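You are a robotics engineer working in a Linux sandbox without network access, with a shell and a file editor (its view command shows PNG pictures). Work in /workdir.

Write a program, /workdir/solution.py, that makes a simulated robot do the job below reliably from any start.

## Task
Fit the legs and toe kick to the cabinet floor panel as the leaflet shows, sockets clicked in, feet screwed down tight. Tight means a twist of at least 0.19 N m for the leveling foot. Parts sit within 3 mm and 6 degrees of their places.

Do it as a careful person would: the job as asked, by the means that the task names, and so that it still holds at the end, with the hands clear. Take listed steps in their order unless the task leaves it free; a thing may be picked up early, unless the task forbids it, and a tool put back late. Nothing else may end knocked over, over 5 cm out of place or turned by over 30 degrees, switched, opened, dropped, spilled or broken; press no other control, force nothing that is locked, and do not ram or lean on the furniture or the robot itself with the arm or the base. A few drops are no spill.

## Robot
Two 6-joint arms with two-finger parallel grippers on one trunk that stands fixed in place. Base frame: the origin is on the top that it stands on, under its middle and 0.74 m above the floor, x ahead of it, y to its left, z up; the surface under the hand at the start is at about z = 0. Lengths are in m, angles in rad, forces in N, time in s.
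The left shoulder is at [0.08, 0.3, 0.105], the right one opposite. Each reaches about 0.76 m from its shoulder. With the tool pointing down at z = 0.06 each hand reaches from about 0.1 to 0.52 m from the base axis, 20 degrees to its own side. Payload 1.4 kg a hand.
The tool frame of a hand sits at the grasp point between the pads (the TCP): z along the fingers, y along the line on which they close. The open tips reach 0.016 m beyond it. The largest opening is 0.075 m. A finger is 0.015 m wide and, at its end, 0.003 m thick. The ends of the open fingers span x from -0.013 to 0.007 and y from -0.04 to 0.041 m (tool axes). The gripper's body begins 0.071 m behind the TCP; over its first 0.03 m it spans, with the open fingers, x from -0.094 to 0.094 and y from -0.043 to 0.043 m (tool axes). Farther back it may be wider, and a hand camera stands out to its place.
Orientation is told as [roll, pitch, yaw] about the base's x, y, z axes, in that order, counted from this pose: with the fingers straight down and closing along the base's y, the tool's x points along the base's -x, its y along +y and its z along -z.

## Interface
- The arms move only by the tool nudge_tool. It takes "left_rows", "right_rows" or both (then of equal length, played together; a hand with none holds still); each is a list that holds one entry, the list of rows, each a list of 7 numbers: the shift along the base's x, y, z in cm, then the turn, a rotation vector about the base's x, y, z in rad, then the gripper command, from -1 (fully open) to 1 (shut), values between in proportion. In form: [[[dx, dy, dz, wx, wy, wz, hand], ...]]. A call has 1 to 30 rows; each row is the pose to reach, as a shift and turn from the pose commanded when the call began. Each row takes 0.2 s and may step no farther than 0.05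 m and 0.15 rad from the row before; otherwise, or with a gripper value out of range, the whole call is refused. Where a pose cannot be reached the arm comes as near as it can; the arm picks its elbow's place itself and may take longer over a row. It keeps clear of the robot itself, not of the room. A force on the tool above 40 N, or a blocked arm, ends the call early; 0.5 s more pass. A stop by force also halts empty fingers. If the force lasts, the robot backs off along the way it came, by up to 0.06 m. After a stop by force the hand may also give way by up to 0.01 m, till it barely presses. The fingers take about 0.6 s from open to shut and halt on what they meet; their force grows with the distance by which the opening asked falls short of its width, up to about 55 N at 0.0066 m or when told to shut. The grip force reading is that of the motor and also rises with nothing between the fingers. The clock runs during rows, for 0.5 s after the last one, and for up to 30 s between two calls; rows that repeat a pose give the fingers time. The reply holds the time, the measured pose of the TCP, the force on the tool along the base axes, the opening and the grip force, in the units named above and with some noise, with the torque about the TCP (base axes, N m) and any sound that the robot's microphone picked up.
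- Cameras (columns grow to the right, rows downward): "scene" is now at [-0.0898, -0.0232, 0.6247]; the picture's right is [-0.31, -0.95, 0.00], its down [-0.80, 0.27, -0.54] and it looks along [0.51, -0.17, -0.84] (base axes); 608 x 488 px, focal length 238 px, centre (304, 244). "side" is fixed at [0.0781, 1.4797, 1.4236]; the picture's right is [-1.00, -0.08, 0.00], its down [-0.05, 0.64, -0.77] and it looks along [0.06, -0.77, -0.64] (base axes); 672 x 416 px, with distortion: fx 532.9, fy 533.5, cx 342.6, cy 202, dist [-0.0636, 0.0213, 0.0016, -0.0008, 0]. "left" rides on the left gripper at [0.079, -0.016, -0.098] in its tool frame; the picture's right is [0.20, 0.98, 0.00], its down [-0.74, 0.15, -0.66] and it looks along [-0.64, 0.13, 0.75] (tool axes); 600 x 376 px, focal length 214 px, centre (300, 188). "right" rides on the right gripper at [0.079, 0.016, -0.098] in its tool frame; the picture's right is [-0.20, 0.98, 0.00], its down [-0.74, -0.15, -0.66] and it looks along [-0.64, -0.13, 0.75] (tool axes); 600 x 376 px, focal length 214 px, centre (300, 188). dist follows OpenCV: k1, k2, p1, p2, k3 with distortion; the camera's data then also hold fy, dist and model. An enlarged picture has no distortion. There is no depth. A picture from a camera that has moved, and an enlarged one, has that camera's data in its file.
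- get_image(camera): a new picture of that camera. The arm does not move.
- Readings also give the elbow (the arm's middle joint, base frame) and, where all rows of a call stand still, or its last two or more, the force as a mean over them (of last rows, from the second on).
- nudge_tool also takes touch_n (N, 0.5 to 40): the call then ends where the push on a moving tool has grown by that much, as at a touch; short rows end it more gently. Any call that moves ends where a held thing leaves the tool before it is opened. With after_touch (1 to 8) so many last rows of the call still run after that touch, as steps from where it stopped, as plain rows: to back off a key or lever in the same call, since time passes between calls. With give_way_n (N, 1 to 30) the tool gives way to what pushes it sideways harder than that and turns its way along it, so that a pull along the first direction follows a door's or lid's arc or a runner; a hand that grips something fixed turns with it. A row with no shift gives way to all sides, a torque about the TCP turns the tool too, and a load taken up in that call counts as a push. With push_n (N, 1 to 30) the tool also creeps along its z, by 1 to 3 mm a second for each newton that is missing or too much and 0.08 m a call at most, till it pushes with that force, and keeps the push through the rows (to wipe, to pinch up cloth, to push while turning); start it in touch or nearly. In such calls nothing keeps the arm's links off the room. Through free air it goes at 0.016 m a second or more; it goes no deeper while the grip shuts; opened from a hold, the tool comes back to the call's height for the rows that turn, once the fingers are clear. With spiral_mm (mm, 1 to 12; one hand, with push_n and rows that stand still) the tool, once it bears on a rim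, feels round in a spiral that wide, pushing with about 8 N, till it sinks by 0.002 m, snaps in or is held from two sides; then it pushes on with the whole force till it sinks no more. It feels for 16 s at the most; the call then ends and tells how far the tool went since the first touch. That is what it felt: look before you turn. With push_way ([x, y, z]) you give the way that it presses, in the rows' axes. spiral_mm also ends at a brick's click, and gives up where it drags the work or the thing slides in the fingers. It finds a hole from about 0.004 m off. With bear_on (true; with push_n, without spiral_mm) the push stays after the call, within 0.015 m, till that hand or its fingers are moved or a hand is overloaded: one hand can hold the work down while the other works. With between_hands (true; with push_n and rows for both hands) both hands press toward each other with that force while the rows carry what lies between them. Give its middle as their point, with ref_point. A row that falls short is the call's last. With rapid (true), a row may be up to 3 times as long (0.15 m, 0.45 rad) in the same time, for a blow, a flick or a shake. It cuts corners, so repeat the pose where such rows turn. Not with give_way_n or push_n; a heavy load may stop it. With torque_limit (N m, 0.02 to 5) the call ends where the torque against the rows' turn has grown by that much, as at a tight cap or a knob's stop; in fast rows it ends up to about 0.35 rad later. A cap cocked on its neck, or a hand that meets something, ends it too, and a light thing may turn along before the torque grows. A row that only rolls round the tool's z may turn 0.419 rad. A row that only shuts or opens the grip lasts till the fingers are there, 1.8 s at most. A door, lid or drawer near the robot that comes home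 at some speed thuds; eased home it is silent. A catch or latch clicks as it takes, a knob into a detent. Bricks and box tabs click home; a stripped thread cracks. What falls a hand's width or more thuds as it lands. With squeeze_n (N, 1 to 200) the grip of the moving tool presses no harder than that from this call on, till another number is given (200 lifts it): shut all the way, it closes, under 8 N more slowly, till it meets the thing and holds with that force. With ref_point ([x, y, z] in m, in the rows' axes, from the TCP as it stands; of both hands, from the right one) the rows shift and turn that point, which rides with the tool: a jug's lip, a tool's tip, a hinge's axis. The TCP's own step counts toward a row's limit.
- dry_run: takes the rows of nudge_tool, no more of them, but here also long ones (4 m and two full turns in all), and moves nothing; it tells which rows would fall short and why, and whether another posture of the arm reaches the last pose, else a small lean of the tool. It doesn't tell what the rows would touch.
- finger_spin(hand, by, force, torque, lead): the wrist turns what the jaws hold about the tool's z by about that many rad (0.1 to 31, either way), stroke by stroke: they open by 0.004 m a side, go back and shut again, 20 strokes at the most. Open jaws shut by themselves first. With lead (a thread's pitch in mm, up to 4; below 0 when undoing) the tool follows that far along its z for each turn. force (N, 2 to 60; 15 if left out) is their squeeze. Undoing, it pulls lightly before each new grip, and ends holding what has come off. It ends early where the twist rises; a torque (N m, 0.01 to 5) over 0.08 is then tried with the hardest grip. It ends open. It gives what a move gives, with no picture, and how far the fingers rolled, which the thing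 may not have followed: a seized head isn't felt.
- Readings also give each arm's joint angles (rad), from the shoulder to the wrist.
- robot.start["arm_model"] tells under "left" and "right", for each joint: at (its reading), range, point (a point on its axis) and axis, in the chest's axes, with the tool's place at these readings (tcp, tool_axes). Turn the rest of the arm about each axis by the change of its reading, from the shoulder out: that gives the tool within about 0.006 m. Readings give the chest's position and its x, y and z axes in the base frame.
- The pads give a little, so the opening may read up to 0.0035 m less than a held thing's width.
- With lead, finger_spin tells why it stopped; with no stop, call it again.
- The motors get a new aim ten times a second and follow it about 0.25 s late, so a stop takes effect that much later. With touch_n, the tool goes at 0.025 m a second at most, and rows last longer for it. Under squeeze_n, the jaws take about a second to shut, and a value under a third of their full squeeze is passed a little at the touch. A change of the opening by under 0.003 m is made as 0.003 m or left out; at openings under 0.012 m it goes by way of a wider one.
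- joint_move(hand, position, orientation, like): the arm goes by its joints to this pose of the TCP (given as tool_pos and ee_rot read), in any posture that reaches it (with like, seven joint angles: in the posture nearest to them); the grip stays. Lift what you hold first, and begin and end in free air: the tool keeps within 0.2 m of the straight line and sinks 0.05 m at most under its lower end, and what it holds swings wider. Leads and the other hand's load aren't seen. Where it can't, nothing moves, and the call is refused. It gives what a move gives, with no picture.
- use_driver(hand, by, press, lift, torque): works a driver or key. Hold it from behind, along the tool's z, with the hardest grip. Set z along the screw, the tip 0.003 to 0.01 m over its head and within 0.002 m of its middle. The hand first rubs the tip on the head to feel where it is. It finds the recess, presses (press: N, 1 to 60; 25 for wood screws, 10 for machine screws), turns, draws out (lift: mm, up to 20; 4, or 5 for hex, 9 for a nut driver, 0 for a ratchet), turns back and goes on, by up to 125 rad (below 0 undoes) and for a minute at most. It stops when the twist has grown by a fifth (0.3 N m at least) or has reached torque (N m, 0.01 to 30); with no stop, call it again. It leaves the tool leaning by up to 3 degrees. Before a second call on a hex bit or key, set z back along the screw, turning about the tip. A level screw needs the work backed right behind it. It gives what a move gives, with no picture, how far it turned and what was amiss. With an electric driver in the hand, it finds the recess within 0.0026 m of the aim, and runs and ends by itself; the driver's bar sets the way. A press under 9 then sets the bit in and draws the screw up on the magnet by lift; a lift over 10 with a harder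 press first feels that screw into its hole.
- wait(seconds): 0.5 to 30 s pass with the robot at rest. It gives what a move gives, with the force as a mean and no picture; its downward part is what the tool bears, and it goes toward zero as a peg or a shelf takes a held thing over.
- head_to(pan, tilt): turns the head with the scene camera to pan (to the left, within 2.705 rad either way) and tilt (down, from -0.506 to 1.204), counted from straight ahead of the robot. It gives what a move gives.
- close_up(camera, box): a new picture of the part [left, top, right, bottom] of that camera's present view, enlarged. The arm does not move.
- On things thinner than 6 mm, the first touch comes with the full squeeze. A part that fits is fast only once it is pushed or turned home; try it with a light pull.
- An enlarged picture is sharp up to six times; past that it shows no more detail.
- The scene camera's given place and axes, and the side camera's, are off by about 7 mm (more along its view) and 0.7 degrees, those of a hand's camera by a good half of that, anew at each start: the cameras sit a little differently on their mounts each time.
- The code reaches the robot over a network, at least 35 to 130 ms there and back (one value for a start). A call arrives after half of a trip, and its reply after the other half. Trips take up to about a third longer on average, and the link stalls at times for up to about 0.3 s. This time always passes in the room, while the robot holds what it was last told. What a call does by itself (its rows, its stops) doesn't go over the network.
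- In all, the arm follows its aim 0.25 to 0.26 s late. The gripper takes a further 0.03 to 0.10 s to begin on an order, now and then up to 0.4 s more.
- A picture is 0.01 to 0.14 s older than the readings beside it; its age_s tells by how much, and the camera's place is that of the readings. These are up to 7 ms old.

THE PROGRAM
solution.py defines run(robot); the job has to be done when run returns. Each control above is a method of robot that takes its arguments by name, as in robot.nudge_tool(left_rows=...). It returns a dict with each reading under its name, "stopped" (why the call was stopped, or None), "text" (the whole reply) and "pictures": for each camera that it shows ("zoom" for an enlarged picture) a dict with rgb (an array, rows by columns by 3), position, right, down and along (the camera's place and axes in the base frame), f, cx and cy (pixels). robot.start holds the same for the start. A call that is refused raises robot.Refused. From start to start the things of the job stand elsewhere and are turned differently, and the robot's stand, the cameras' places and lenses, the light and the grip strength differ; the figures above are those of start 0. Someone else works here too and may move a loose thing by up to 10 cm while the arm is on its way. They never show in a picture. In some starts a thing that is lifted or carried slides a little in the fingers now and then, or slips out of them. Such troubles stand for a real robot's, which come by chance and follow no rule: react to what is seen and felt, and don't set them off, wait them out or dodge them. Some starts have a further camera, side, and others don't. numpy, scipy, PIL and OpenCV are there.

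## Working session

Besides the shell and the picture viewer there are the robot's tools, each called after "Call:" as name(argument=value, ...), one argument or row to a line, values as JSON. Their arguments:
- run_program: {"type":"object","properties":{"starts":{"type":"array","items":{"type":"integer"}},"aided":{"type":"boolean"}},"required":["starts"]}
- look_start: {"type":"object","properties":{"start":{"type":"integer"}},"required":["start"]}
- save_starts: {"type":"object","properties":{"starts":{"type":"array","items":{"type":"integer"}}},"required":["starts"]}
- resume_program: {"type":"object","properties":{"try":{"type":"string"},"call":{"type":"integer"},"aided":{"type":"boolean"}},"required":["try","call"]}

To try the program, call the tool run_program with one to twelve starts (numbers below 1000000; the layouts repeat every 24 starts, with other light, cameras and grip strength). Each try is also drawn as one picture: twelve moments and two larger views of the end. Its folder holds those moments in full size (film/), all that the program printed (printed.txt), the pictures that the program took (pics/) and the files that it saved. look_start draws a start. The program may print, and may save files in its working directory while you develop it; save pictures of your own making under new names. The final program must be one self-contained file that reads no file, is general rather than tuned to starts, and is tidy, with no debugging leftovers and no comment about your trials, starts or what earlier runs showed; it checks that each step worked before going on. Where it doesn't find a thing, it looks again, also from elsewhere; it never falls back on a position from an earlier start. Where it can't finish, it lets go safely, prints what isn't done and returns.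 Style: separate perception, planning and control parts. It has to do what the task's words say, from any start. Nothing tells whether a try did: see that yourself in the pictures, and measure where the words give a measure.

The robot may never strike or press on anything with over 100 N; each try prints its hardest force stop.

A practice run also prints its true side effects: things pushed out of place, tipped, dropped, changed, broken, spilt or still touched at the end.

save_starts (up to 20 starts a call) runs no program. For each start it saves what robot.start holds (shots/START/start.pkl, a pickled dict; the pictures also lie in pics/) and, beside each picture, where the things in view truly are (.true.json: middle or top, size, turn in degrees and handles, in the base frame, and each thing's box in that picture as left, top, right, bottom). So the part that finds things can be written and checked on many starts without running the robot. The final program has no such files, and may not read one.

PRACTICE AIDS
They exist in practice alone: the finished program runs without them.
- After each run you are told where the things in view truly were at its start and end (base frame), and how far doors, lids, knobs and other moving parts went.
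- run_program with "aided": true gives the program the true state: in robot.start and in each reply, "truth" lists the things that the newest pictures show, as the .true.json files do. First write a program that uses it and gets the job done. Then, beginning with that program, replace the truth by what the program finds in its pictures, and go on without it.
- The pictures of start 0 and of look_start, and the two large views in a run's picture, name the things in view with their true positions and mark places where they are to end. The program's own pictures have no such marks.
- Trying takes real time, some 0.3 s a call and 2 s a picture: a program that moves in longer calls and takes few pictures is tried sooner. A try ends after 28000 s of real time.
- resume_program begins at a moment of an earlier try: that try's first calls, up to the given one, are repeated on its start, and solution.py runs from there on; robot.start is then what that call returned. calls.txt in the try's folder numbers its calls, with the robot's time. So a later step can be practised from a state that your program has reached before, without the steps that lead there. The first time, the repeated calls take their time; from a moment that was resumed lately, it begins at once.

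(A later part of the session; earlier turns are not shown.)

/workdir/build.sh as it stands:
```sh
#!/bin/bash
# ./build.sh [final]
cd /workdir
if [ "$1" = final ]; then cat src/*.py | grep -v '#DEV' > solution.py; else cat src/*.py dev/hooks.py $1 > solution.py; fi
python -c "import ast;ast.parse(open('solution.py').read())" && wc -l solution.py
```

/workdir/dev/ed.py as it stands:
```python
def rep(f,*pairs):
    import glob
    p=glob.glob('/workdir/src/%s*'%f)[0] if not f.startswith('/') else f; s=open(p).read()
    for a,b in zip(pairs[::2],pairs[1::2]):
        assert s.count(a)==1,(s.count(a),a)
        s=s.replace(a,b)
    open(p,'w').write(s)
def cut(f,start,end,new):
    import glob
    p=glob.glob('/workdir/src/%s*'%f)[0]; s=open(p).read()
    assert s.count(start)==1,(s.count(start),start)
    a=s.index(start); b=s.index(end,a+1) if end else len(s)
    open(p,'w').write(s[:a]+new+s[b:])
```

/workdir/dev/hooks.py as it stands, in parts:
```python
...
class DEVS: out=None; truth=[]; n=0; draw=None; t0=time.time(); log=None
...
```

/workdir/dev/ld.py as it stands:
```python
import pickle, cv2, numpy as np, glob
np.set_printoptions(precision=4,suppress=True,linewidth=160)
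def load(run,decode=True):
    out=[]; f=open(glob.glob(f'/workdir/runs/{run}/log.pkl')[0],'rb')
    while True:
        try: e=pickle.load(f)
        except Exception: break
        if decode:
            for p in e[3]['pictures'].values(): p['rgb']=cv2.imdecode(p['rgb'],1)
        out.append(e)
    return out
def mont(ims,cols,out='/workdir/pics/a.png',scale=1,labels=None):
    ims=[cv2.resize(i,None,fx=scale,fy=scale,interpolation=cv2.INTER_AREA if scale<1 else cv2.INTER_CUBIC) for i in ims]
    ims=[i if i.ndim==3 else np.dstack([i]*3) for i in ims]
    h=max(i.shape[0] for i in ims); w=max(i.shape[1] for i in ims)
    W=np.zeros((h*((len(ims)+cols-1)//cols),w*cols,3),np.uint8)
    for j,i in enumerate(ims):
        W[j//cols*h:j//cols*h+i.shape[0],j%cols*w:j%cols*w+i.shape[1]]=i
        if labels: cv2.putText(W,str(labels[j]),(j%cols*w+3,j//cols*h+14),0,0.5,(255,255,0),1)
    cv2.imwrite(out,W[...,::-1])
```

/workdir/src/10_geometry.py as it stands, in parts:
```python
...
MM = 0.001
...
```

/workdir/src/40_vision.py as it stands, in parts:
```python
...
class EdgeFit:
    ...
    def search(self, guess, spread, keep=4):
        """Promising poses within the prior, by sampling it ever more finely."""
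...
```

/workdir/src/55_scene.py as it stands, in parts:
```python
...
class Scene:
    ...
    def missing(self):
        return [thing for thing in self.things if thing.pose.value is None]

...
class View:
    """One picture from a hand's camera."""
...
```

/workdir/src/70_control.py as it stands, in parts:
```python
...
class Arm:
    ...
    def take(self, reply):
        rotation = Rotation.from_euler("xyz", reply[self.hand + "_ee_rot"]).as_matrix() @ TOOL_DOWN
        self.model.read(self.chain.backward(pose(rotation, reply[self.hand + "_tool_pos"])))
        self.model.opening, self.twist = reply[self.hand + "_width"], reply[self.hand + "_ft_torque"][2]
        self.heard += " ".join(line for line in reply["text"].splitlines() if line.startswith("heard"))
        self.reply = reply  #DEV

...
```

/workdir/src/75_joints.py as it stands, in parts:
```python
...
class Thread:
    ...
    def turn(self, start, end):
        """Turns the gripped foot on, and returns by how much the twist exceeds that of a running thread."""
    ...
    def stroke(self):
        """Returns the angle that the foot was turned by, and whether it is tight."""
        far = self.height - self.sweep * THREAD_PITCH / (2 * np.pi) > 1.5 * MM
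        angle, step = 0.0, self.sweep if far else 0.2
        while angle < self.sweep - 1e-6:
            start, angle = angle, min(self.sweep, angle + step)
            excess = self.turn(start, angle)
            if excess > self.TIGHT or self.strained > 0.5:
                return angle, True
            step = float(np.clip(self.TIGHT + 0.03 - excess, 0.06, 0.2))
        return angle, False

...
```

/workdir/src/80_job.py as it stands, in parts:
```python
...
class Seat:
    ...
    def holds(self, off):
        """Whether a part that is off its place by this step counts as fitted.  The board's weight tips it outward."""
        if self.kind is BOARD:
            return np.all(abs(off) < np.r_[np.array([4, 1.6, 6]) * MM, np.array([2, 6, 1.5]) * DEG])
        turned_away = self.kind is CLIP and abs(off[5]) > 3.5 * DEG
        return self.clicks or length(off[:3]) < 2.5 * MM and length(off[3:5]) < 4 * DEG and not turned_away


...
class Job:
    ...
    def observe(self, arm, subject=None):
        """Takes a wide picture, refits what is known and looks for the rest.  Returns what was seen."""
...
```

```bash
cd /workdir/dev; cat > t6.py <<'E'
from ld import *
import sys
for run in sys.argv[1:]:
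    L=load(run,False); T={}
    for e in L:
        for t in e[3].get('truth') or []:
            c=t['centre']
            if t['name'] in('leg socket','leg post','leveling foot') and c[2]>0.02:
                T[(t['name'],round(c[0]*20),round(c[1]*20))]=(e[0],c,t.get('tilt'))
    print(run)
    for k in sorted(T):
        if T[k][0]>L[-1][0]-250: print('  ',k[0],T[k])
E
python t6.py 039_start89 037_start60; cd ..; grep -E "foot True|foot False" runs/039_start89/out.txt | cut -c1-60 | tr '\n' ';'; ls runs/039_start89 | grep -v ck_; for r in runs/03[679]_*; do echo $r $(grep -c "foot False" $r/out.txt) $(grep "foot True" $r/out.txt | awk '{printf "%.1f ",$5}'); done
```

```text
039_start89
   leg post (841, [0.225, -0.306, 0.075], 1)
   leg post (862, [0.224, -0.034, 0.075], 1)
   leg post (862, [0.226, -0.305, 0.075], 0)
   leg post (862, [0.356, -0.305, 0.075], 0)
   leg post (862, [0.355, -0.035, 0.075], 0)
   leg socket (862, [0.225, -0.035, 0.027], 1)
   leg socket (862, [0.226, -0.305, 0.027], 0)
   leg socket (862, [0.356, -0.305, 0.027], 0)
   leg socket (862, [0.355, -0.035, 0.027], 0)
   leveling foot (769, [0.091, -0.478, 0.057], 1)
   leveling foot (671, [0.204, -0.629, 0.051], 1)
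   leveling foot (853, [0.225, -0.306, 0.124], 0)
   leveling foot (862, [0.224, -0.033, 0.125], 1)
   leveling foot (862, [0.226, -0.305, 0.124], 0)
   leveling foot (737, [0.226, -0.035, 0.125], 1)
   leveling foot (673, [0.299, -0.084, 0.18], 1)
   leveling foot (862, [0.356, -0.305, 0.124], 0)
   leveling foot (862, [0.355, -0.035, 0.124], 0)
   leveling foot (672, [0.476, -0.316, 0.166], 16)
037_start60
   leg post (844, [0.225, -0.306, 0.076], 1)
   leg post (844, [0.225, -0.034, 0.075], 0)
   leg post (837, [0.226, -0.306, 0.076], 1)
   leg post (844, [0.355, -0.304, 0.075], 1)
   leg post (844, [0.355, -0.034, 0.075], 0)
   leg socket (844, [0.225, -0.305, 0.028], 1)
   leg socket (844, [0.225, -0.035, 0.027], 0)
   leg socket (844, [0.355, -0.304, 0.027], 1)
   leg socket (844, [0.355, -0.034, 0.027], 0)
   leveling foot (729, [0.113, -0.417, 0.055], 0)
   leveling foot (629, [0.18, -0.631, 0.05], 1)
   leveling foot (834, [0.224, -0.305, 0.125], 1)
   leveling foot (844, [0.225, -0.034, 0.124], 0)
   leveling foot (730, [0.251, -0.405, 0.114], 9)
   leveling foot (844, [0.226, -0.306, 0.125], 1)
   leveling foot (755, [0.262, -0.274, 0.158], 3)
   leveling foot (701, [0.226, -0.035, 0.125], 1)
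   leveling foot (754, [0.29, -0.199, 0.071], 1)
   leveling foot (844, [0.356, -0.304, 0.124], 1)
   leveling foot (844, [0.355, -0.035, 0.124], 0)
   leveling foot (630, [0.403, -0.155, 0.205], 15)
[500 1120s]    foot False 7.8199310502772015;[505 1138s]    foot False 6.901791058097004;[510 1157s]    foot False 5.622348816681735;[515 1176s]    foot False 4.544003823926057;[520 1193s]    foot False 3.2182136651558446;[525 1211s]    foot False 2.258852243911508;[542 1247s]    foot False 1.2564496547897015;[557 1280s]    foot True 0.4300396333392492;[595 1370s]    foot False 7.211497425791135;[600 1389s]    foot False 6.005584567602251;[605 1408s]    foot False 4.81601441876775;[610 1428s]    foot False 3.50992256625722;[615 1448s]    foot False 2.2551648302024385;[633 1488s]    foot False 0.9848545743220555;[651 1533s]    foot False -0.21095559317986512;[660 1552s]    foot True -0.6232767329759914;[698 1636s]    foot False 8.385304681397878;[703 1658s]    foot False 7.065381956869024;[708 1677s]    foot False 5.800812539443339;[713 1698s]    foot False 4.587713682977099;[718 1717s]    foot False 3.3832260309445417;[723 1737s]    foot False 2.158796875464039;[741 1778s]    foot False 0.901516173784922;[751 1798s]    foot True 0.6461947388298472;[795 1869s]    foot False 8.478972311542737;[800 1885s]    foot False 7.608105786185426;[805 1903s]    foot False 6.653456823071558;[810 1921s]    foot False 5.848079211767248;[815 1937s]    foot False 4.890932532681247;[820 1951s]    foot False 3.9260004201407686;[825 1966s]    foot False 3.0922305656529705;[830 1982s]    foot False 2.186561755717187;[844 2015s]    foot False 1.4354334091273429;[858 2046s]    foot True 0.7148703632811754;calls.txt
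film
film.png
log.pkl
out.txt
pics
printed.txt
solution.py
runs/036_start24 35 -0.5 0.0 0.8 1.5
runs/036_start25 36 0.3 -0.3 0.5 0.8
runs/036_start26 34 0.3 -0.1 -0.3 -0.5
runs/036_start27 0
runs/036_start30 0
runs/036_start32 30 0.7 -0.6 -0.1 0.0
runs/036_start33 39 0.6 -0.1 0.2 -0.2
runs/036_start35 32 0.0 0.0 0.1 0.2
runs/036_start37 0
runs/036_start39 31 0.3 -0.1 0.1 0.0
runs/036_start40 30 -0.7 -0.3 0.6 -0.8
runs/036_start46 26 -0.1 -0.3 -0.3 0.5
runs/037_start51 33 0.6 -0.5 0.7 0.4
runs/037_start52 30 0.8 -0.2 0.0 0.1
runs/037_start53 30 0.5 0.0 0.2 0.8
runs/037_start54 39 0.6 -0.6 0.5 0.5
runs/037_start55 31 0.3 -0.2 0.5 0.7
runs/037_start58 28 0.6 0.0 -0.3 0.0
runs/037_start60 29 0.3 -0.0 0.2 0.6
runs/037_start61 36 0.1 -0.4 -0.2 -0.3
runs/037_start62 30 0.6 -0.4 0.3 0.7
runs/037_start65 34 0.7 0.5 0.6 0.7
runs/037_start66 36 0.5 0.0 -0.1 -0.0
runs/037_start67 0
runs/039_start48 35 0.3 -0.1 0.7 0.7
runs/039_start49 35 0.8 -0.3 0.7 0.8
runs/039_start50 34 0.1 -0.2 -0.1 -0.0
runs/039_start56 30 0.2 -0.4 0.2 0.6
runs/039_start59 31 -0.0 0.3 -0.1 0.3
runs/039_start68 36 0.3 0.1 0.0 -0.6
runs/039_start69 35 0.6 -0.2 0.3 0.2
runs/039_start71 33 0.7 -0.4 0.2 0.6
runs/039_start75 0
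runs/039_start76 29 0.6 0.3 -0.2 0.4
runs/039_start89 30 0.4 -0.6 0.6 0.7
runs/039_start91 26 -0.1 0.0 -0.4 0.6
```

```bash
cd /workdir/dev; cat > t7.py <<'E'
import glob,re,numpy as np
run=[];fin=[]
for f in sorted(glob.glob('/workdir/runs/03[679]_*/out.txt')):
    seq=[]
    for l in open(f):
        m=re.search(r'turned (\S+) h (\S+) (\S+) (\S+)',l)
        if m: seq.append((float(m[1]),float(m[3]),float(m[4])))
        if 'foot True' in l:
            fin.append((f.split('/')[-2][9:],seq[-4:])); run+=[np.diff([s[1] for s in seq[-14:-5]])]; seq=[]
print('noise sd',np.hstack(run).std()/2**.5)
for n,s in fin: print(n,' '.join('%.2f:%.2f'%(a,e) for a,t,e in s),'T',s[-1][1],end=' | ')
E
python t7.py | fold -w 4000 | head -c 9000
```

```text
noise sd 0.033698587337607167
24 1.80:0.14 1.97:0.18 2.10:0.25 2.16:0.29 T 0.44 | 24 0.37:0.27 0.43:0.28 0.49:0.27 0.55:0.34 T 0.48 | 24 0.60:0.00 0.80:0.21 0.90:0.28 0.96:0.32 T 0.46 | 24 1.57:-0.00 0.20:0.13 0.38:0.21 0.48:0.34 T 0.45 | 25 2.09:0.03 0.20:0.14 0.37:0.22 0.46:0.39 T 0.52 | 25 1.40:-0.02 1.60:0.07 1.80:0.15 1.96:0.29 T 0.41 | 25 0.60:0.07 0.80:0.19 0.92:0.21 1.02:0.32 T 0.43 | 25 0.20:0.07 0.40:0.18 0.53:0.23 0.61:0.30 T 0.42 | 26 0.40:0.01 0.60:0.15 0.76:0.25 0.82:0.35 T 0.48 | 26 2.00:0.00 2.20:0.07 2.40:0.06 2.60:0.28 T 0.41 | 26 2.20:0.01 2.40:0.13 2.58:0.19 2.70:0.30 T 0.42 | 26 0.60:0.03 0.80:0.12 0.99:0.26 1.05:0.32 T 0.45 | 32 1.40:0.04 1.60:0.12 1.79:0.18 1.92:0.30 T 0.42 | 32 0.20:0.05 0.40:0.06 0.60:0.20 0.71:0.29 T 0.4 | 32 0.60:0.15 0.76:0.26 0.82:0.26 0.88:0.31 T 0.42 | 32 1.40:0.04 1.60:0.12 1.79:0.13 1.92:0.31 T 0.43 | 33 1.40:0.04 1.60:0.12 1.79:0.15 1.95:0.35 T 0.47 | 33 1.80:0.16 1.95:0.18 2.08:0.26 2.14:0.34 T 0.47 | 33 1.60:0.05 1.80:0.16 1.95:0.24 2.02:0.29 T 0.4 | 33 0.40:0.18 0.53:0.25 0.59:0.19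 0.71:0.31 T 0.43 | 35 0.80:0.20 0.91:0.28 0.97:0.25 1.03:0.33 T 0.45 | 35 0.40:0.06 0.60:0.14 0.77:0.27 0.83:0.30 T 0.44 | 35 1.80:0.12 1.92:0.27 0.20:0.26 0.26:0.40 T 0.52 | 35 0.60:0.21 0.70:0.16 0.85:0.26 0.91:0.31 T 0.45 | 39 1.40:0.05 1.60:0.08 1.80:0.18 1.93:0.29 T 0.42 | 39 1.94:0.28 2.00:0.27 2.06:0.26 2.12:0.40 T 0.53 | 39 1.60:0.02 1.80:0.02 2.00:0.20 2.11:0.31 T 0.45 | 39 1.40:-0.05 1.60:0.26 1.66:0.22 1.75:0.30 T 0.43 | 40 2.40:0.04 2.60:0.04 2.80:0.15 2.96:0.29 T 0.39 | 40 2.00:0.05 2.20:0.16 2.35:0.19 2.47:0.32 T 0.42 | 40 2.00:0.02 2.20:0.08 2.40:0.20 2.50:0.31 T 0.41 | 40 0.40:-0.01 0.60:0.03 0.80:0.11 1.00:0.32 T 0.43 | 46 0.60:0.13 0.78:0.26 0.84:0.28 0.90:0.35 T 0.48 | 46 1.80:0.00 2.00:0.13 2.18:0.17 2.32:0.31 T 0.43 | 46 3.14:0.07 0.20:0.12 0.39:0.27 0.45:0.29 T 0.41 | 46 2.00:0.04 2.09:0.09 0.20:0.14 0.37:0.29 T 0.42 | 51 0.99:0.27 1.05:0.28 1.11:0.27 1.17:0.29 T 0.42 | 51 1.80:0.08 2.00:0.21 2.10:0.24 2.17:0.36 T 0.49 | 51 0.40:0.02 0.60:0.08 0.80:0.07 1.00:0.30 T 0.43 | 51 1.20:0.04 1.40:0.06 1.60:0.17 1.74:0.31 T 0.45 | 52 2.00:0.20 2.11:0.27 2.17:0.28 2.23:0.52 T 0.65 | 52 2.00:0.12 2.19:0.28 2.25:0.15 2.41:0.45 T 0.57 | 52 2.00:0.11 2.20:0.22 2.29:0.24 2.36:0.33 T 0.45 | 52 1.60:0.14 1.75:0.20 0.20:0.27 0.26:0.34 T 0.47 | 53 1.60:0.04 1.80:0.16 1.95:0.22 2.04:0.33 T 0.45 | 53 1.80:0.01 2.00:0.07 2.20:0.21 2.30:0.34 T 0.46 | 53 0.60:0.22 0.69:0.21 0.79:0.27 0.85:0.38 T 0.5 | 53 1.60:0.13 1.78:0.03 1.92:0.25 0.20:0.31 T 0.43 | 54 2.00:0.00 2.09:0.03 0.20:0.18 0.33:0.32 T 0.44 | 54 2.00:0.06 2.09:0.09 0.20:0.14 0.37:0.32 T 0.44 | 54 0.40:-0.01 0.60:0.06 0.80:0.19 0.92:0.30 T 0.41 | 54 0.80:0.08 1.00:0.27 1.06:0.24 1.13:0.29 T 0.4 | 55 1.94:0.25 2.00:0.25 2.06:0.27 2.12:0.47 T 0.62 | 55 1.80:0.11 2.00:0.18 2.12:0.26 2.19:0.32 T 0.44 | 55 0.40:0.05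 0.60:0.21 0.70:0.20 0.81:0.34 T 0.48 | 55 1.40:0.20 1.51:0.25 1.57:0.22 1.66:0.32 T 0.44 | 58 1.60:0.06 1.80:0.12 1.98:0.20 2.09:0.32 T 0.46 | 58 3.14:0.08 0.20:0.16 0.35:0.21 0.45:0.30 T 0.42 | 58 2.20:0.16 2.35:0.28 2.41:0.28 2.47:0.35 T 0.48 | 58 0.20:0.12 0.39:0.23 0.47:0.26 0.53:0.32 T 0.45 | 60 1.80:0.14 1.97:0.24 2.04:0.22 2.14:0.32 T 0.45 | 60 0.20:0.09 0.40:0.17 0.54:0.28 0.60:0.35 T 0.47 | 60 1.80:0.02 2.00:0.09 2.20:0.16 2.34:0.34 T 0.47 | 60 1.80:0.17 1.92:0.21 0.20:0.27 0.26:0.38 T 0.5 | 61 0.40:0.12 0.60:0.14 0.77:0.28 0.83:0.30 T 0.43 | 61 0.40:0.05 0.60:0.12 0.79:0.26 0.85:0.29 T 0.43 | 61 0.71:0.22 0.80:0.26 0.86:0.27 0.92:0.40 T 0.54 | 61 0.80:0.04 1.00:0.19 1.12:0.21 1.22:0.30 T 0.43 | 62 1.60:0.11 1.80:0.19 1.92:0.21 2.02:0.35 T 0.49 | 62 2.20:0.15 2.36:0.24 2.43:0.28 2.49:0.35 T 0.49 | 62 0.20:0.02 0.40:0.02 0.60:0.10 0.80:0.30 T 0.44 | 62 1.60:0.12 1.79:0.16 1.92:0.24 0.20:0.31 T 0.44 | 65 0.60:0.05 0.80:0.18 0.93:0.26 0.99:0.32 T 0.43 | 65 0.20:-0.01 0.40:0.11 0.60:0.11 0.80:0.30 T 0.42 | 65 0.40:0.03 0.60:0.19 0.72:0.20 0.83:0.30 T 0.42 | 65 0.20:0.12 0.39:0.25 0.45:0.17 0.59:0.30 T 0.44 | 66 1.60:0.07 1.80:0.10 2.00:0.28 2.06:0.30 T 0.
43 | 66 0.20:-0.02 0.40:0.11 0.60:0.13 0.78:0.32 T 0.44 | 66 1.80:0.16 1.95:0.22 2.04:0.26 2.10:0.30 T 0.42 | 66 0.80:0.15 0.96:0.20 1.07:0.24 1.14:0.30 T 0.42 | 48 1.60:0.03 1.80:0.18 1.93:0.20 2.04:0.30 T 0.44 | 48 0.20:0.07 0.40:0.24 0.47:0.21 0.57:0.33 T 0.46 | 48 0.20:-0.02 0.40:0.11 0.60:0.13 0.78:0.34 T 0.46 | 48 0.40:0.23 0.48:0.28 0.54:0.26 0.60:0.42 T 0.56 | 49 0.33:0.27 0.39:0.26 0.45:0.26 0.51:0.35 T 0.48 | 49 0.40:-0.02 0.60:0.10 0.80:0.16 0.95:0.31 T 0.43 | 49 1.60:0.06 1.80:0.12 1.99:0.22 2.08:0.34 T 0.48 | 49 1.60:0.08 1.75:0.25 0.20:0.27 0.26:0.31 T 0.43 | 50 0.60:0.18 0.73:0.20 0.83:0.28 0.89:0.34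 T 0.47 | 50 2.20:0.08 2.40:0.17 2.54:0.12 2.73:0.52 T 0.64 | 50 2.49:0.26 2.55:0.24 2.62:0.26 2.68:0.33 T 0.45 | 50 0.80:0.18 0.93:0.21 1.03:0.28 1.09:0.30 T 0.43 | 56 1.60:0.05 1.80:0.15 1.96:0.21 2.06:0.30 T 0.41 | 56 0.40:0.09 0.60:0.12 0.79:0.24 0.85:0.32 T 0.44 | 56 0.40:0.00 0.60:0.08 0.80:0.19 0.92:0.33 T 0.45 | 56 1.40:-0.03 1.60:0.10 1.80:0.21 1.90:0.29 T 0.4 | 59 0.40:-0.02 0.60:0.03 0.80:0.11 1.00:0.30 T 0.42 | 59 0.40:0.02 0.60:0.14 0.77:0.23 0.85:0.29 T 0.43 | 59 1.80:0.17 1.92:0.23 0.20:0.22 0.29:0.31 T 0.43 | 59 1.80:-0.01 2.00:0.08 2.20:0.24 2.26:0.28 T 0.41 | 68 0.40:0.04 0.60:0.23 0.68:0.17 0.82:0.29 T 0.41 | 68 0.20:-0.03 0.40:0.12 0.59:0.20 0.70:0.29 T 0.41 | 68 0.40:0.07 0.60:0.12 0.79:0.27 0.85:0.29 T 0.41 | 68 0.93:0.21 1.03:0.20 1.14:0.28 1.20:0.38 T 0.5 | 69 2.09:0.09 0.20:0.12 0.39:0.26 0.45:0.32 T 0.46 | 69 1.80:0.18 1.93:0.26 1.99:0.27 2.05:0.29 T 0.41 | 69 0.60:0.07 0.80:0.18 0.93:0.18 1.06:0.30 T 0.43 | 69 1.57:0.18 1.70:0.21 1.75:0.28 0.20:0.30 T 0.43 | 71 0.94:0.22 1.03:0.28 1.09:0.28 1.15:0.44 T 0.58 | 71 1.60:0.09 1.80:0.12 1.99:0.22 2.08:0.31 T 0.44 | 71 1.60:0.06 1.80:0.16 1.94:0.22 2.04:0.32 T 0.45 | 71 1.74:0.23 1.75:0.13 0.20:0.23 0.28:0.41 T 0.54 | 76 1.60:0.04 1.80:0.20 1.91:0.19 2.03:0.37 T 0.51 | 76 1.36:0.25 1.42:0.28 1.48:0.28 1.54:0.31 T 0.43 | 76 2.19:0.22 2.28:0.24 2.35:0.28 2.41:0.29 T 0.43 | 76 1.60:-0.08 1.80:0.17 1.92:0.21 0.20:0.29 T 0.41 | 89 1.60:0.06 1.80:0.12 1.99:0.26 2.05:0.34 T 0.47 | 89 0.40:0.10 0.60:0.07 0.80:0.28 0.86:0.32 T 0.44 | 89 0.60:0.11 0.80:0.27 0.86:0.22 0.95:0.31 T 0.43 | 89 1.40:0.01 1.60:0.12 1.79:0.25 1.85:0.31 T 0.43 | 91 0.60:0.08 0.80:0.17 0.94:0.20 1.05:0.29 T 0.41 | 91 2.00:0.07 2.20:0.22 2.29:0.18 2.42:0.29 T 0.4 | 91 0.33:0.21 0.43:0.26 0.49:0.28 0.55:0.31 T 0.41 | 91 1.40:-0.04 1.60:0.14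 1.77:0.20 1.88:0.32 T 0.45 | 
```

```bash
cd /workdir/dev; grep -h "heard" ../runs/03[679]_*/out.txt | grep -o "heard.*" | sed 's/[0-9.]\+/N/g' | cut -c1-60 | sort | uniq -c | sort -rn | head; cat > e1.py <<'E'
from ed import *
rep('75','''            start, angle = angle, min(self.sweep, angle + step)
            excess = self.turn(start, angle)
            if excess > self.TIGHT or self.strained > 0.5:
                return angle, True
''','''            start, angle = angle, min(self.sweep, angle + step)
            needed = self.TIGHT if self.strained else 1.3 * self.TIGHT  # one reading alone may be noise
            excess = self.turn(start, angle)
            if excess > needed or self.strained > 0.5:
                return angle, True
''')
E
python e1.py; cat > t8.py <<'E'
from ck import *
import sys
# replays the survey pictures of a run through a fresh Job's observe()
def go(run,upto):
    L=[e for e in load(run,False) if e[0]<=upto]
    for e in L:
        for p in e[3]['pictures'].values(): p['rgb']=cv2.imdecode(p['rgb'],1)
    class R: start=L[0][3]; Refused=KeyboardInterrupt
    DEVS.out=open('/tmp/o.txt','w'); job=Job(R()); sc=job.scene; n=0
    print(run,[a.colour_gains for a in sc.arms.values()])
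    for e in L[1:]:
        DEVS.n=e[0]; DEVS.truth=e[3].get('truth') or DEVS.truth
        if e[1]=='nudge_tool': [a.take(e[3]) for a in job.arms.values()]
        if e[1]=='get_image':
            h=e[2]['camera']; a=job.arms[h]; a.look=lambda: View(sc,h,e[3]['pictures'][h]); job.observe(a); n+=sc.panel.known
            sc.calibrated=n>=7; print(e[0],h,len(sc.missing()),[t.kind.name for t in sc.missing()] if len(sc.missing())<6 else '',flush=True)
            if not sc.missing(): break
go(sys.argv[1],int(sys.argv[2]))
E
python t8.py 039_start75 140
```

```text
    288 heard: snap
039_start75 [array([0.9826, 1.0043, 1.013 ]), array([0.6277, 0.9967, 1.3756])]
3 left 17 
5 left 17 
8 right 17 
11 left 17 
13 left 17 
16 right 16 
19 left 16 
22 right 16 
25 left 16 
28 right 16 
30 right 16 
32 right 16 
34 right 14 
36 right 14 
39 left 12 
42 right 5 ['leaflet', 'leg socket', 'kick board clip', 'kick board clip', 'leveling foot']
45 left 3 ['leaflet', 'kick board clip', 'leveling foot']
47 left 2 ['leaflet', 'leveling foot']
50 right 1 ['leaflet']
52 right 1 ['leaflet']
55 left 1 ['leaflet']
58 right 1 ['leaflet']
61 left 1 ['leaflet']
63 left 1 ['leaflet']
66 right 0 []
```

```bash
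cd /workdir/dev; cat > t9.py <<'E'
import glob,re,numpy as np
from ld import *
for f in sorted(glob.glob('/workdir/runs/03[79]_*/out.txt')):
    run=f.split('/')[-2]; L=load(run,False); out=[]; lined=0
    for l in open(f):
        if 'lined up' in l: lined+=1
        if 'FITTED toe' in l:
            n=int(l[1:].split()[0]); T={}
            for e in L[:n+1]:
                for t in e[3].get('truth') or []: T[t['name']]=t
            b=T['toe kick board']; p=[v for k,v in T.items() if 'floor' in k][0]
            out.append('%d L%d est %s true %s yaw %s tilt %s'%(n,lined,np.round(np.array(re.search(r'\[([^\[]*)\]$',l.strip())[1].split(),float)*[1,1,1,.0573,.0573,.0573],1),np.round(1e3*(np.array(b['centre'])-p['centre']-[.1,0,.053])).astype(int),b['yaw'],b.get('tilt'))); lined=0
    print(run[4:],' || '.join(out))
E
python t9.py
```

```text
start51 688 L1 est [ 0.2  0.5 -2.3 -0.1  3.  -0. ] true [-1  1  0] yaw 90.0 tilt 3
start52 556 L1 est [ 0.6 -0.8 -2.  -0.   3.   0.1] true [-1 -2  0] yaw 89.0 tilt 4
start53 433 L0 est [-0.2 -0.5 -2.5  0.1  3.5  0.2] true [-1  0  0] yaw 90.0 tilt 3
start54 463 L1 est [-0.3  1.2 -2.3  0.   3.   0. ] true [-1  1  0] yaw 90.0 tilt 3
start55 408 L1 est [ 0.   0.6 -2.   0.   3.1  0.3] true [-1  0  0] yaw 90.0 tilt 4
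start58 393 L0 est [ 0.  -1.7 -1.6  0.   2.5  0.1] true [-1 -1  0] yaw 90.0 tilt 3 || 428 L1 est [-0.  -0.9 -2.9  0.   3.3  0.1] true [-1  0  0] yaw 90.0 tilt 3
start60 433 L0 est [ 0.5  0.9 -2.4  0.   3.2  0.1] true [-1  1  0] yaw 90.0 tilt 3
start61 413 L0 est [ 0.1  1.6 -2.8 -0.1  3.3  0.1] true [-1  2  0] yaw 90.0 tilt 3
start62 419 L1 est [-0.2  1.8 -2.4 -0.1  3.2 -0. ] true [-2  2  0] yaw 90.0 tilt 3 || 454 L1 est [ 0.   0.3 -1.7 -0.   2.8  0.1] true [-1  0  0] yaw 90.0 tilt 4
start65 558 L1 est [ 0.6  1.3 -2.8  0.   3.7  0.2] true [-1 -2  0] yaw 88.0 tilt 4
start66 408 L0 est [-1.7 -0.9 -1.6  0.1  3.4 -0.1] true [-2  0  0] yaw 90.0 tilt 3
start67 
start48 466 L2 est [ 0.4  0.6 -1.8  0.   2.9  0. ] true [0 1 0] yaw 90.0 tilt 4
start49 438 L2 est [-0.1  2.  -2.4  0.1  3.5  0.2] true [-1  2  0] yaw 90.0 tilt 4 || 471 L1 est [ 0.2  0.1 -2.7 -0.   3.5 -0.1] true [-1  1  0] yaw 90.0 tilt 4
start50 501 L1 est [-0.3  0.5 -1.9  0.1  2.9 -0.1] true [-1  1  0] yaw 90.0 tilt 3
start56 436 L1 est [-0.2 -0.1 -2.   0.   3.3  0.1] true [-2  0  0] yaw 90.0 tilt 3
start59 416 L1 est [-0.2 -0.2 -1.8 -0.1  3.   0.1] true [-1  0  0] yaw -90.0 tilt 3
start68 449 L0 est [-0.3 -1.5 -2.3  0.   3.2  0.1] true [-1 -2  0] yaw 90.0 tilt 3
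start69 399 L1 est [ 0.2  0.4 -2.2 -0.1  3.2  0. ] true [0 1 0] yaw 90.0 tilt 4
start71 435 L2 est [ 0.4  1.8 -2.6 -0.1  3.4  0.1] true [-1  2  0] yaw 90.0 tilt 4 || 487 L1 est [-0.6 -1.  -2.   0.   3.2  0.2] true [-1 -1  0] yaw 90.0 tilt 4
start75 
start76 417 L1 est [-0.6  1.2 -1.8  0.   2.7  0.2] true [-1  1  0] yaw 90.0 tilt 3
start89 425 L0 est [-0.8 -2.4 -1.4  0.1  3.5  0.2] true [-1 -2  0] yaw 90.0 tilt 3 || 460 L1 est [-0.2  0.8 -3.2  0.2  4.   0.6] true [-1  1  0] yaw 90.0 tilt 3
start91 450 L1 est [ 0.3 -1.7 -2.5  0.1  3.6  0.2] true [-1 -1  0] yaw 90.0 tilt 4 || 495 L2 est [-0.   1.7 -1.9  0.   3.3  0.1] true [-1  2  0] yaw 90.0 tilt 4 || 531 L1 est [ 0.   1.1 -2.   0.1  3.2  0.2] true [-1  1  0] yaw 90.0 tilt 3
```

```bash
cd /workdir/dev; cat > e1.py <<'E'
from ed import *
rep('80','np.array([4, 1.6, 6]) * MM','np.array([4, 1.4, 6]) * MM')
E
python e1.py; cd ..; ./build.sh; cat show.sh
```

```text
2478 solution.py
#!/bin/bash
grep -vE "${2:-track}" runs/$1/out.txt | sed "s/'name': //; s/'size': \[[^]]*\], //; s/move left/L/; s/move right/R/; s/'foot_top_z'/z/; s/the force on the tool changed by as m.*asked//;s/  */ /g" | cut -c1-${3:-260}
```

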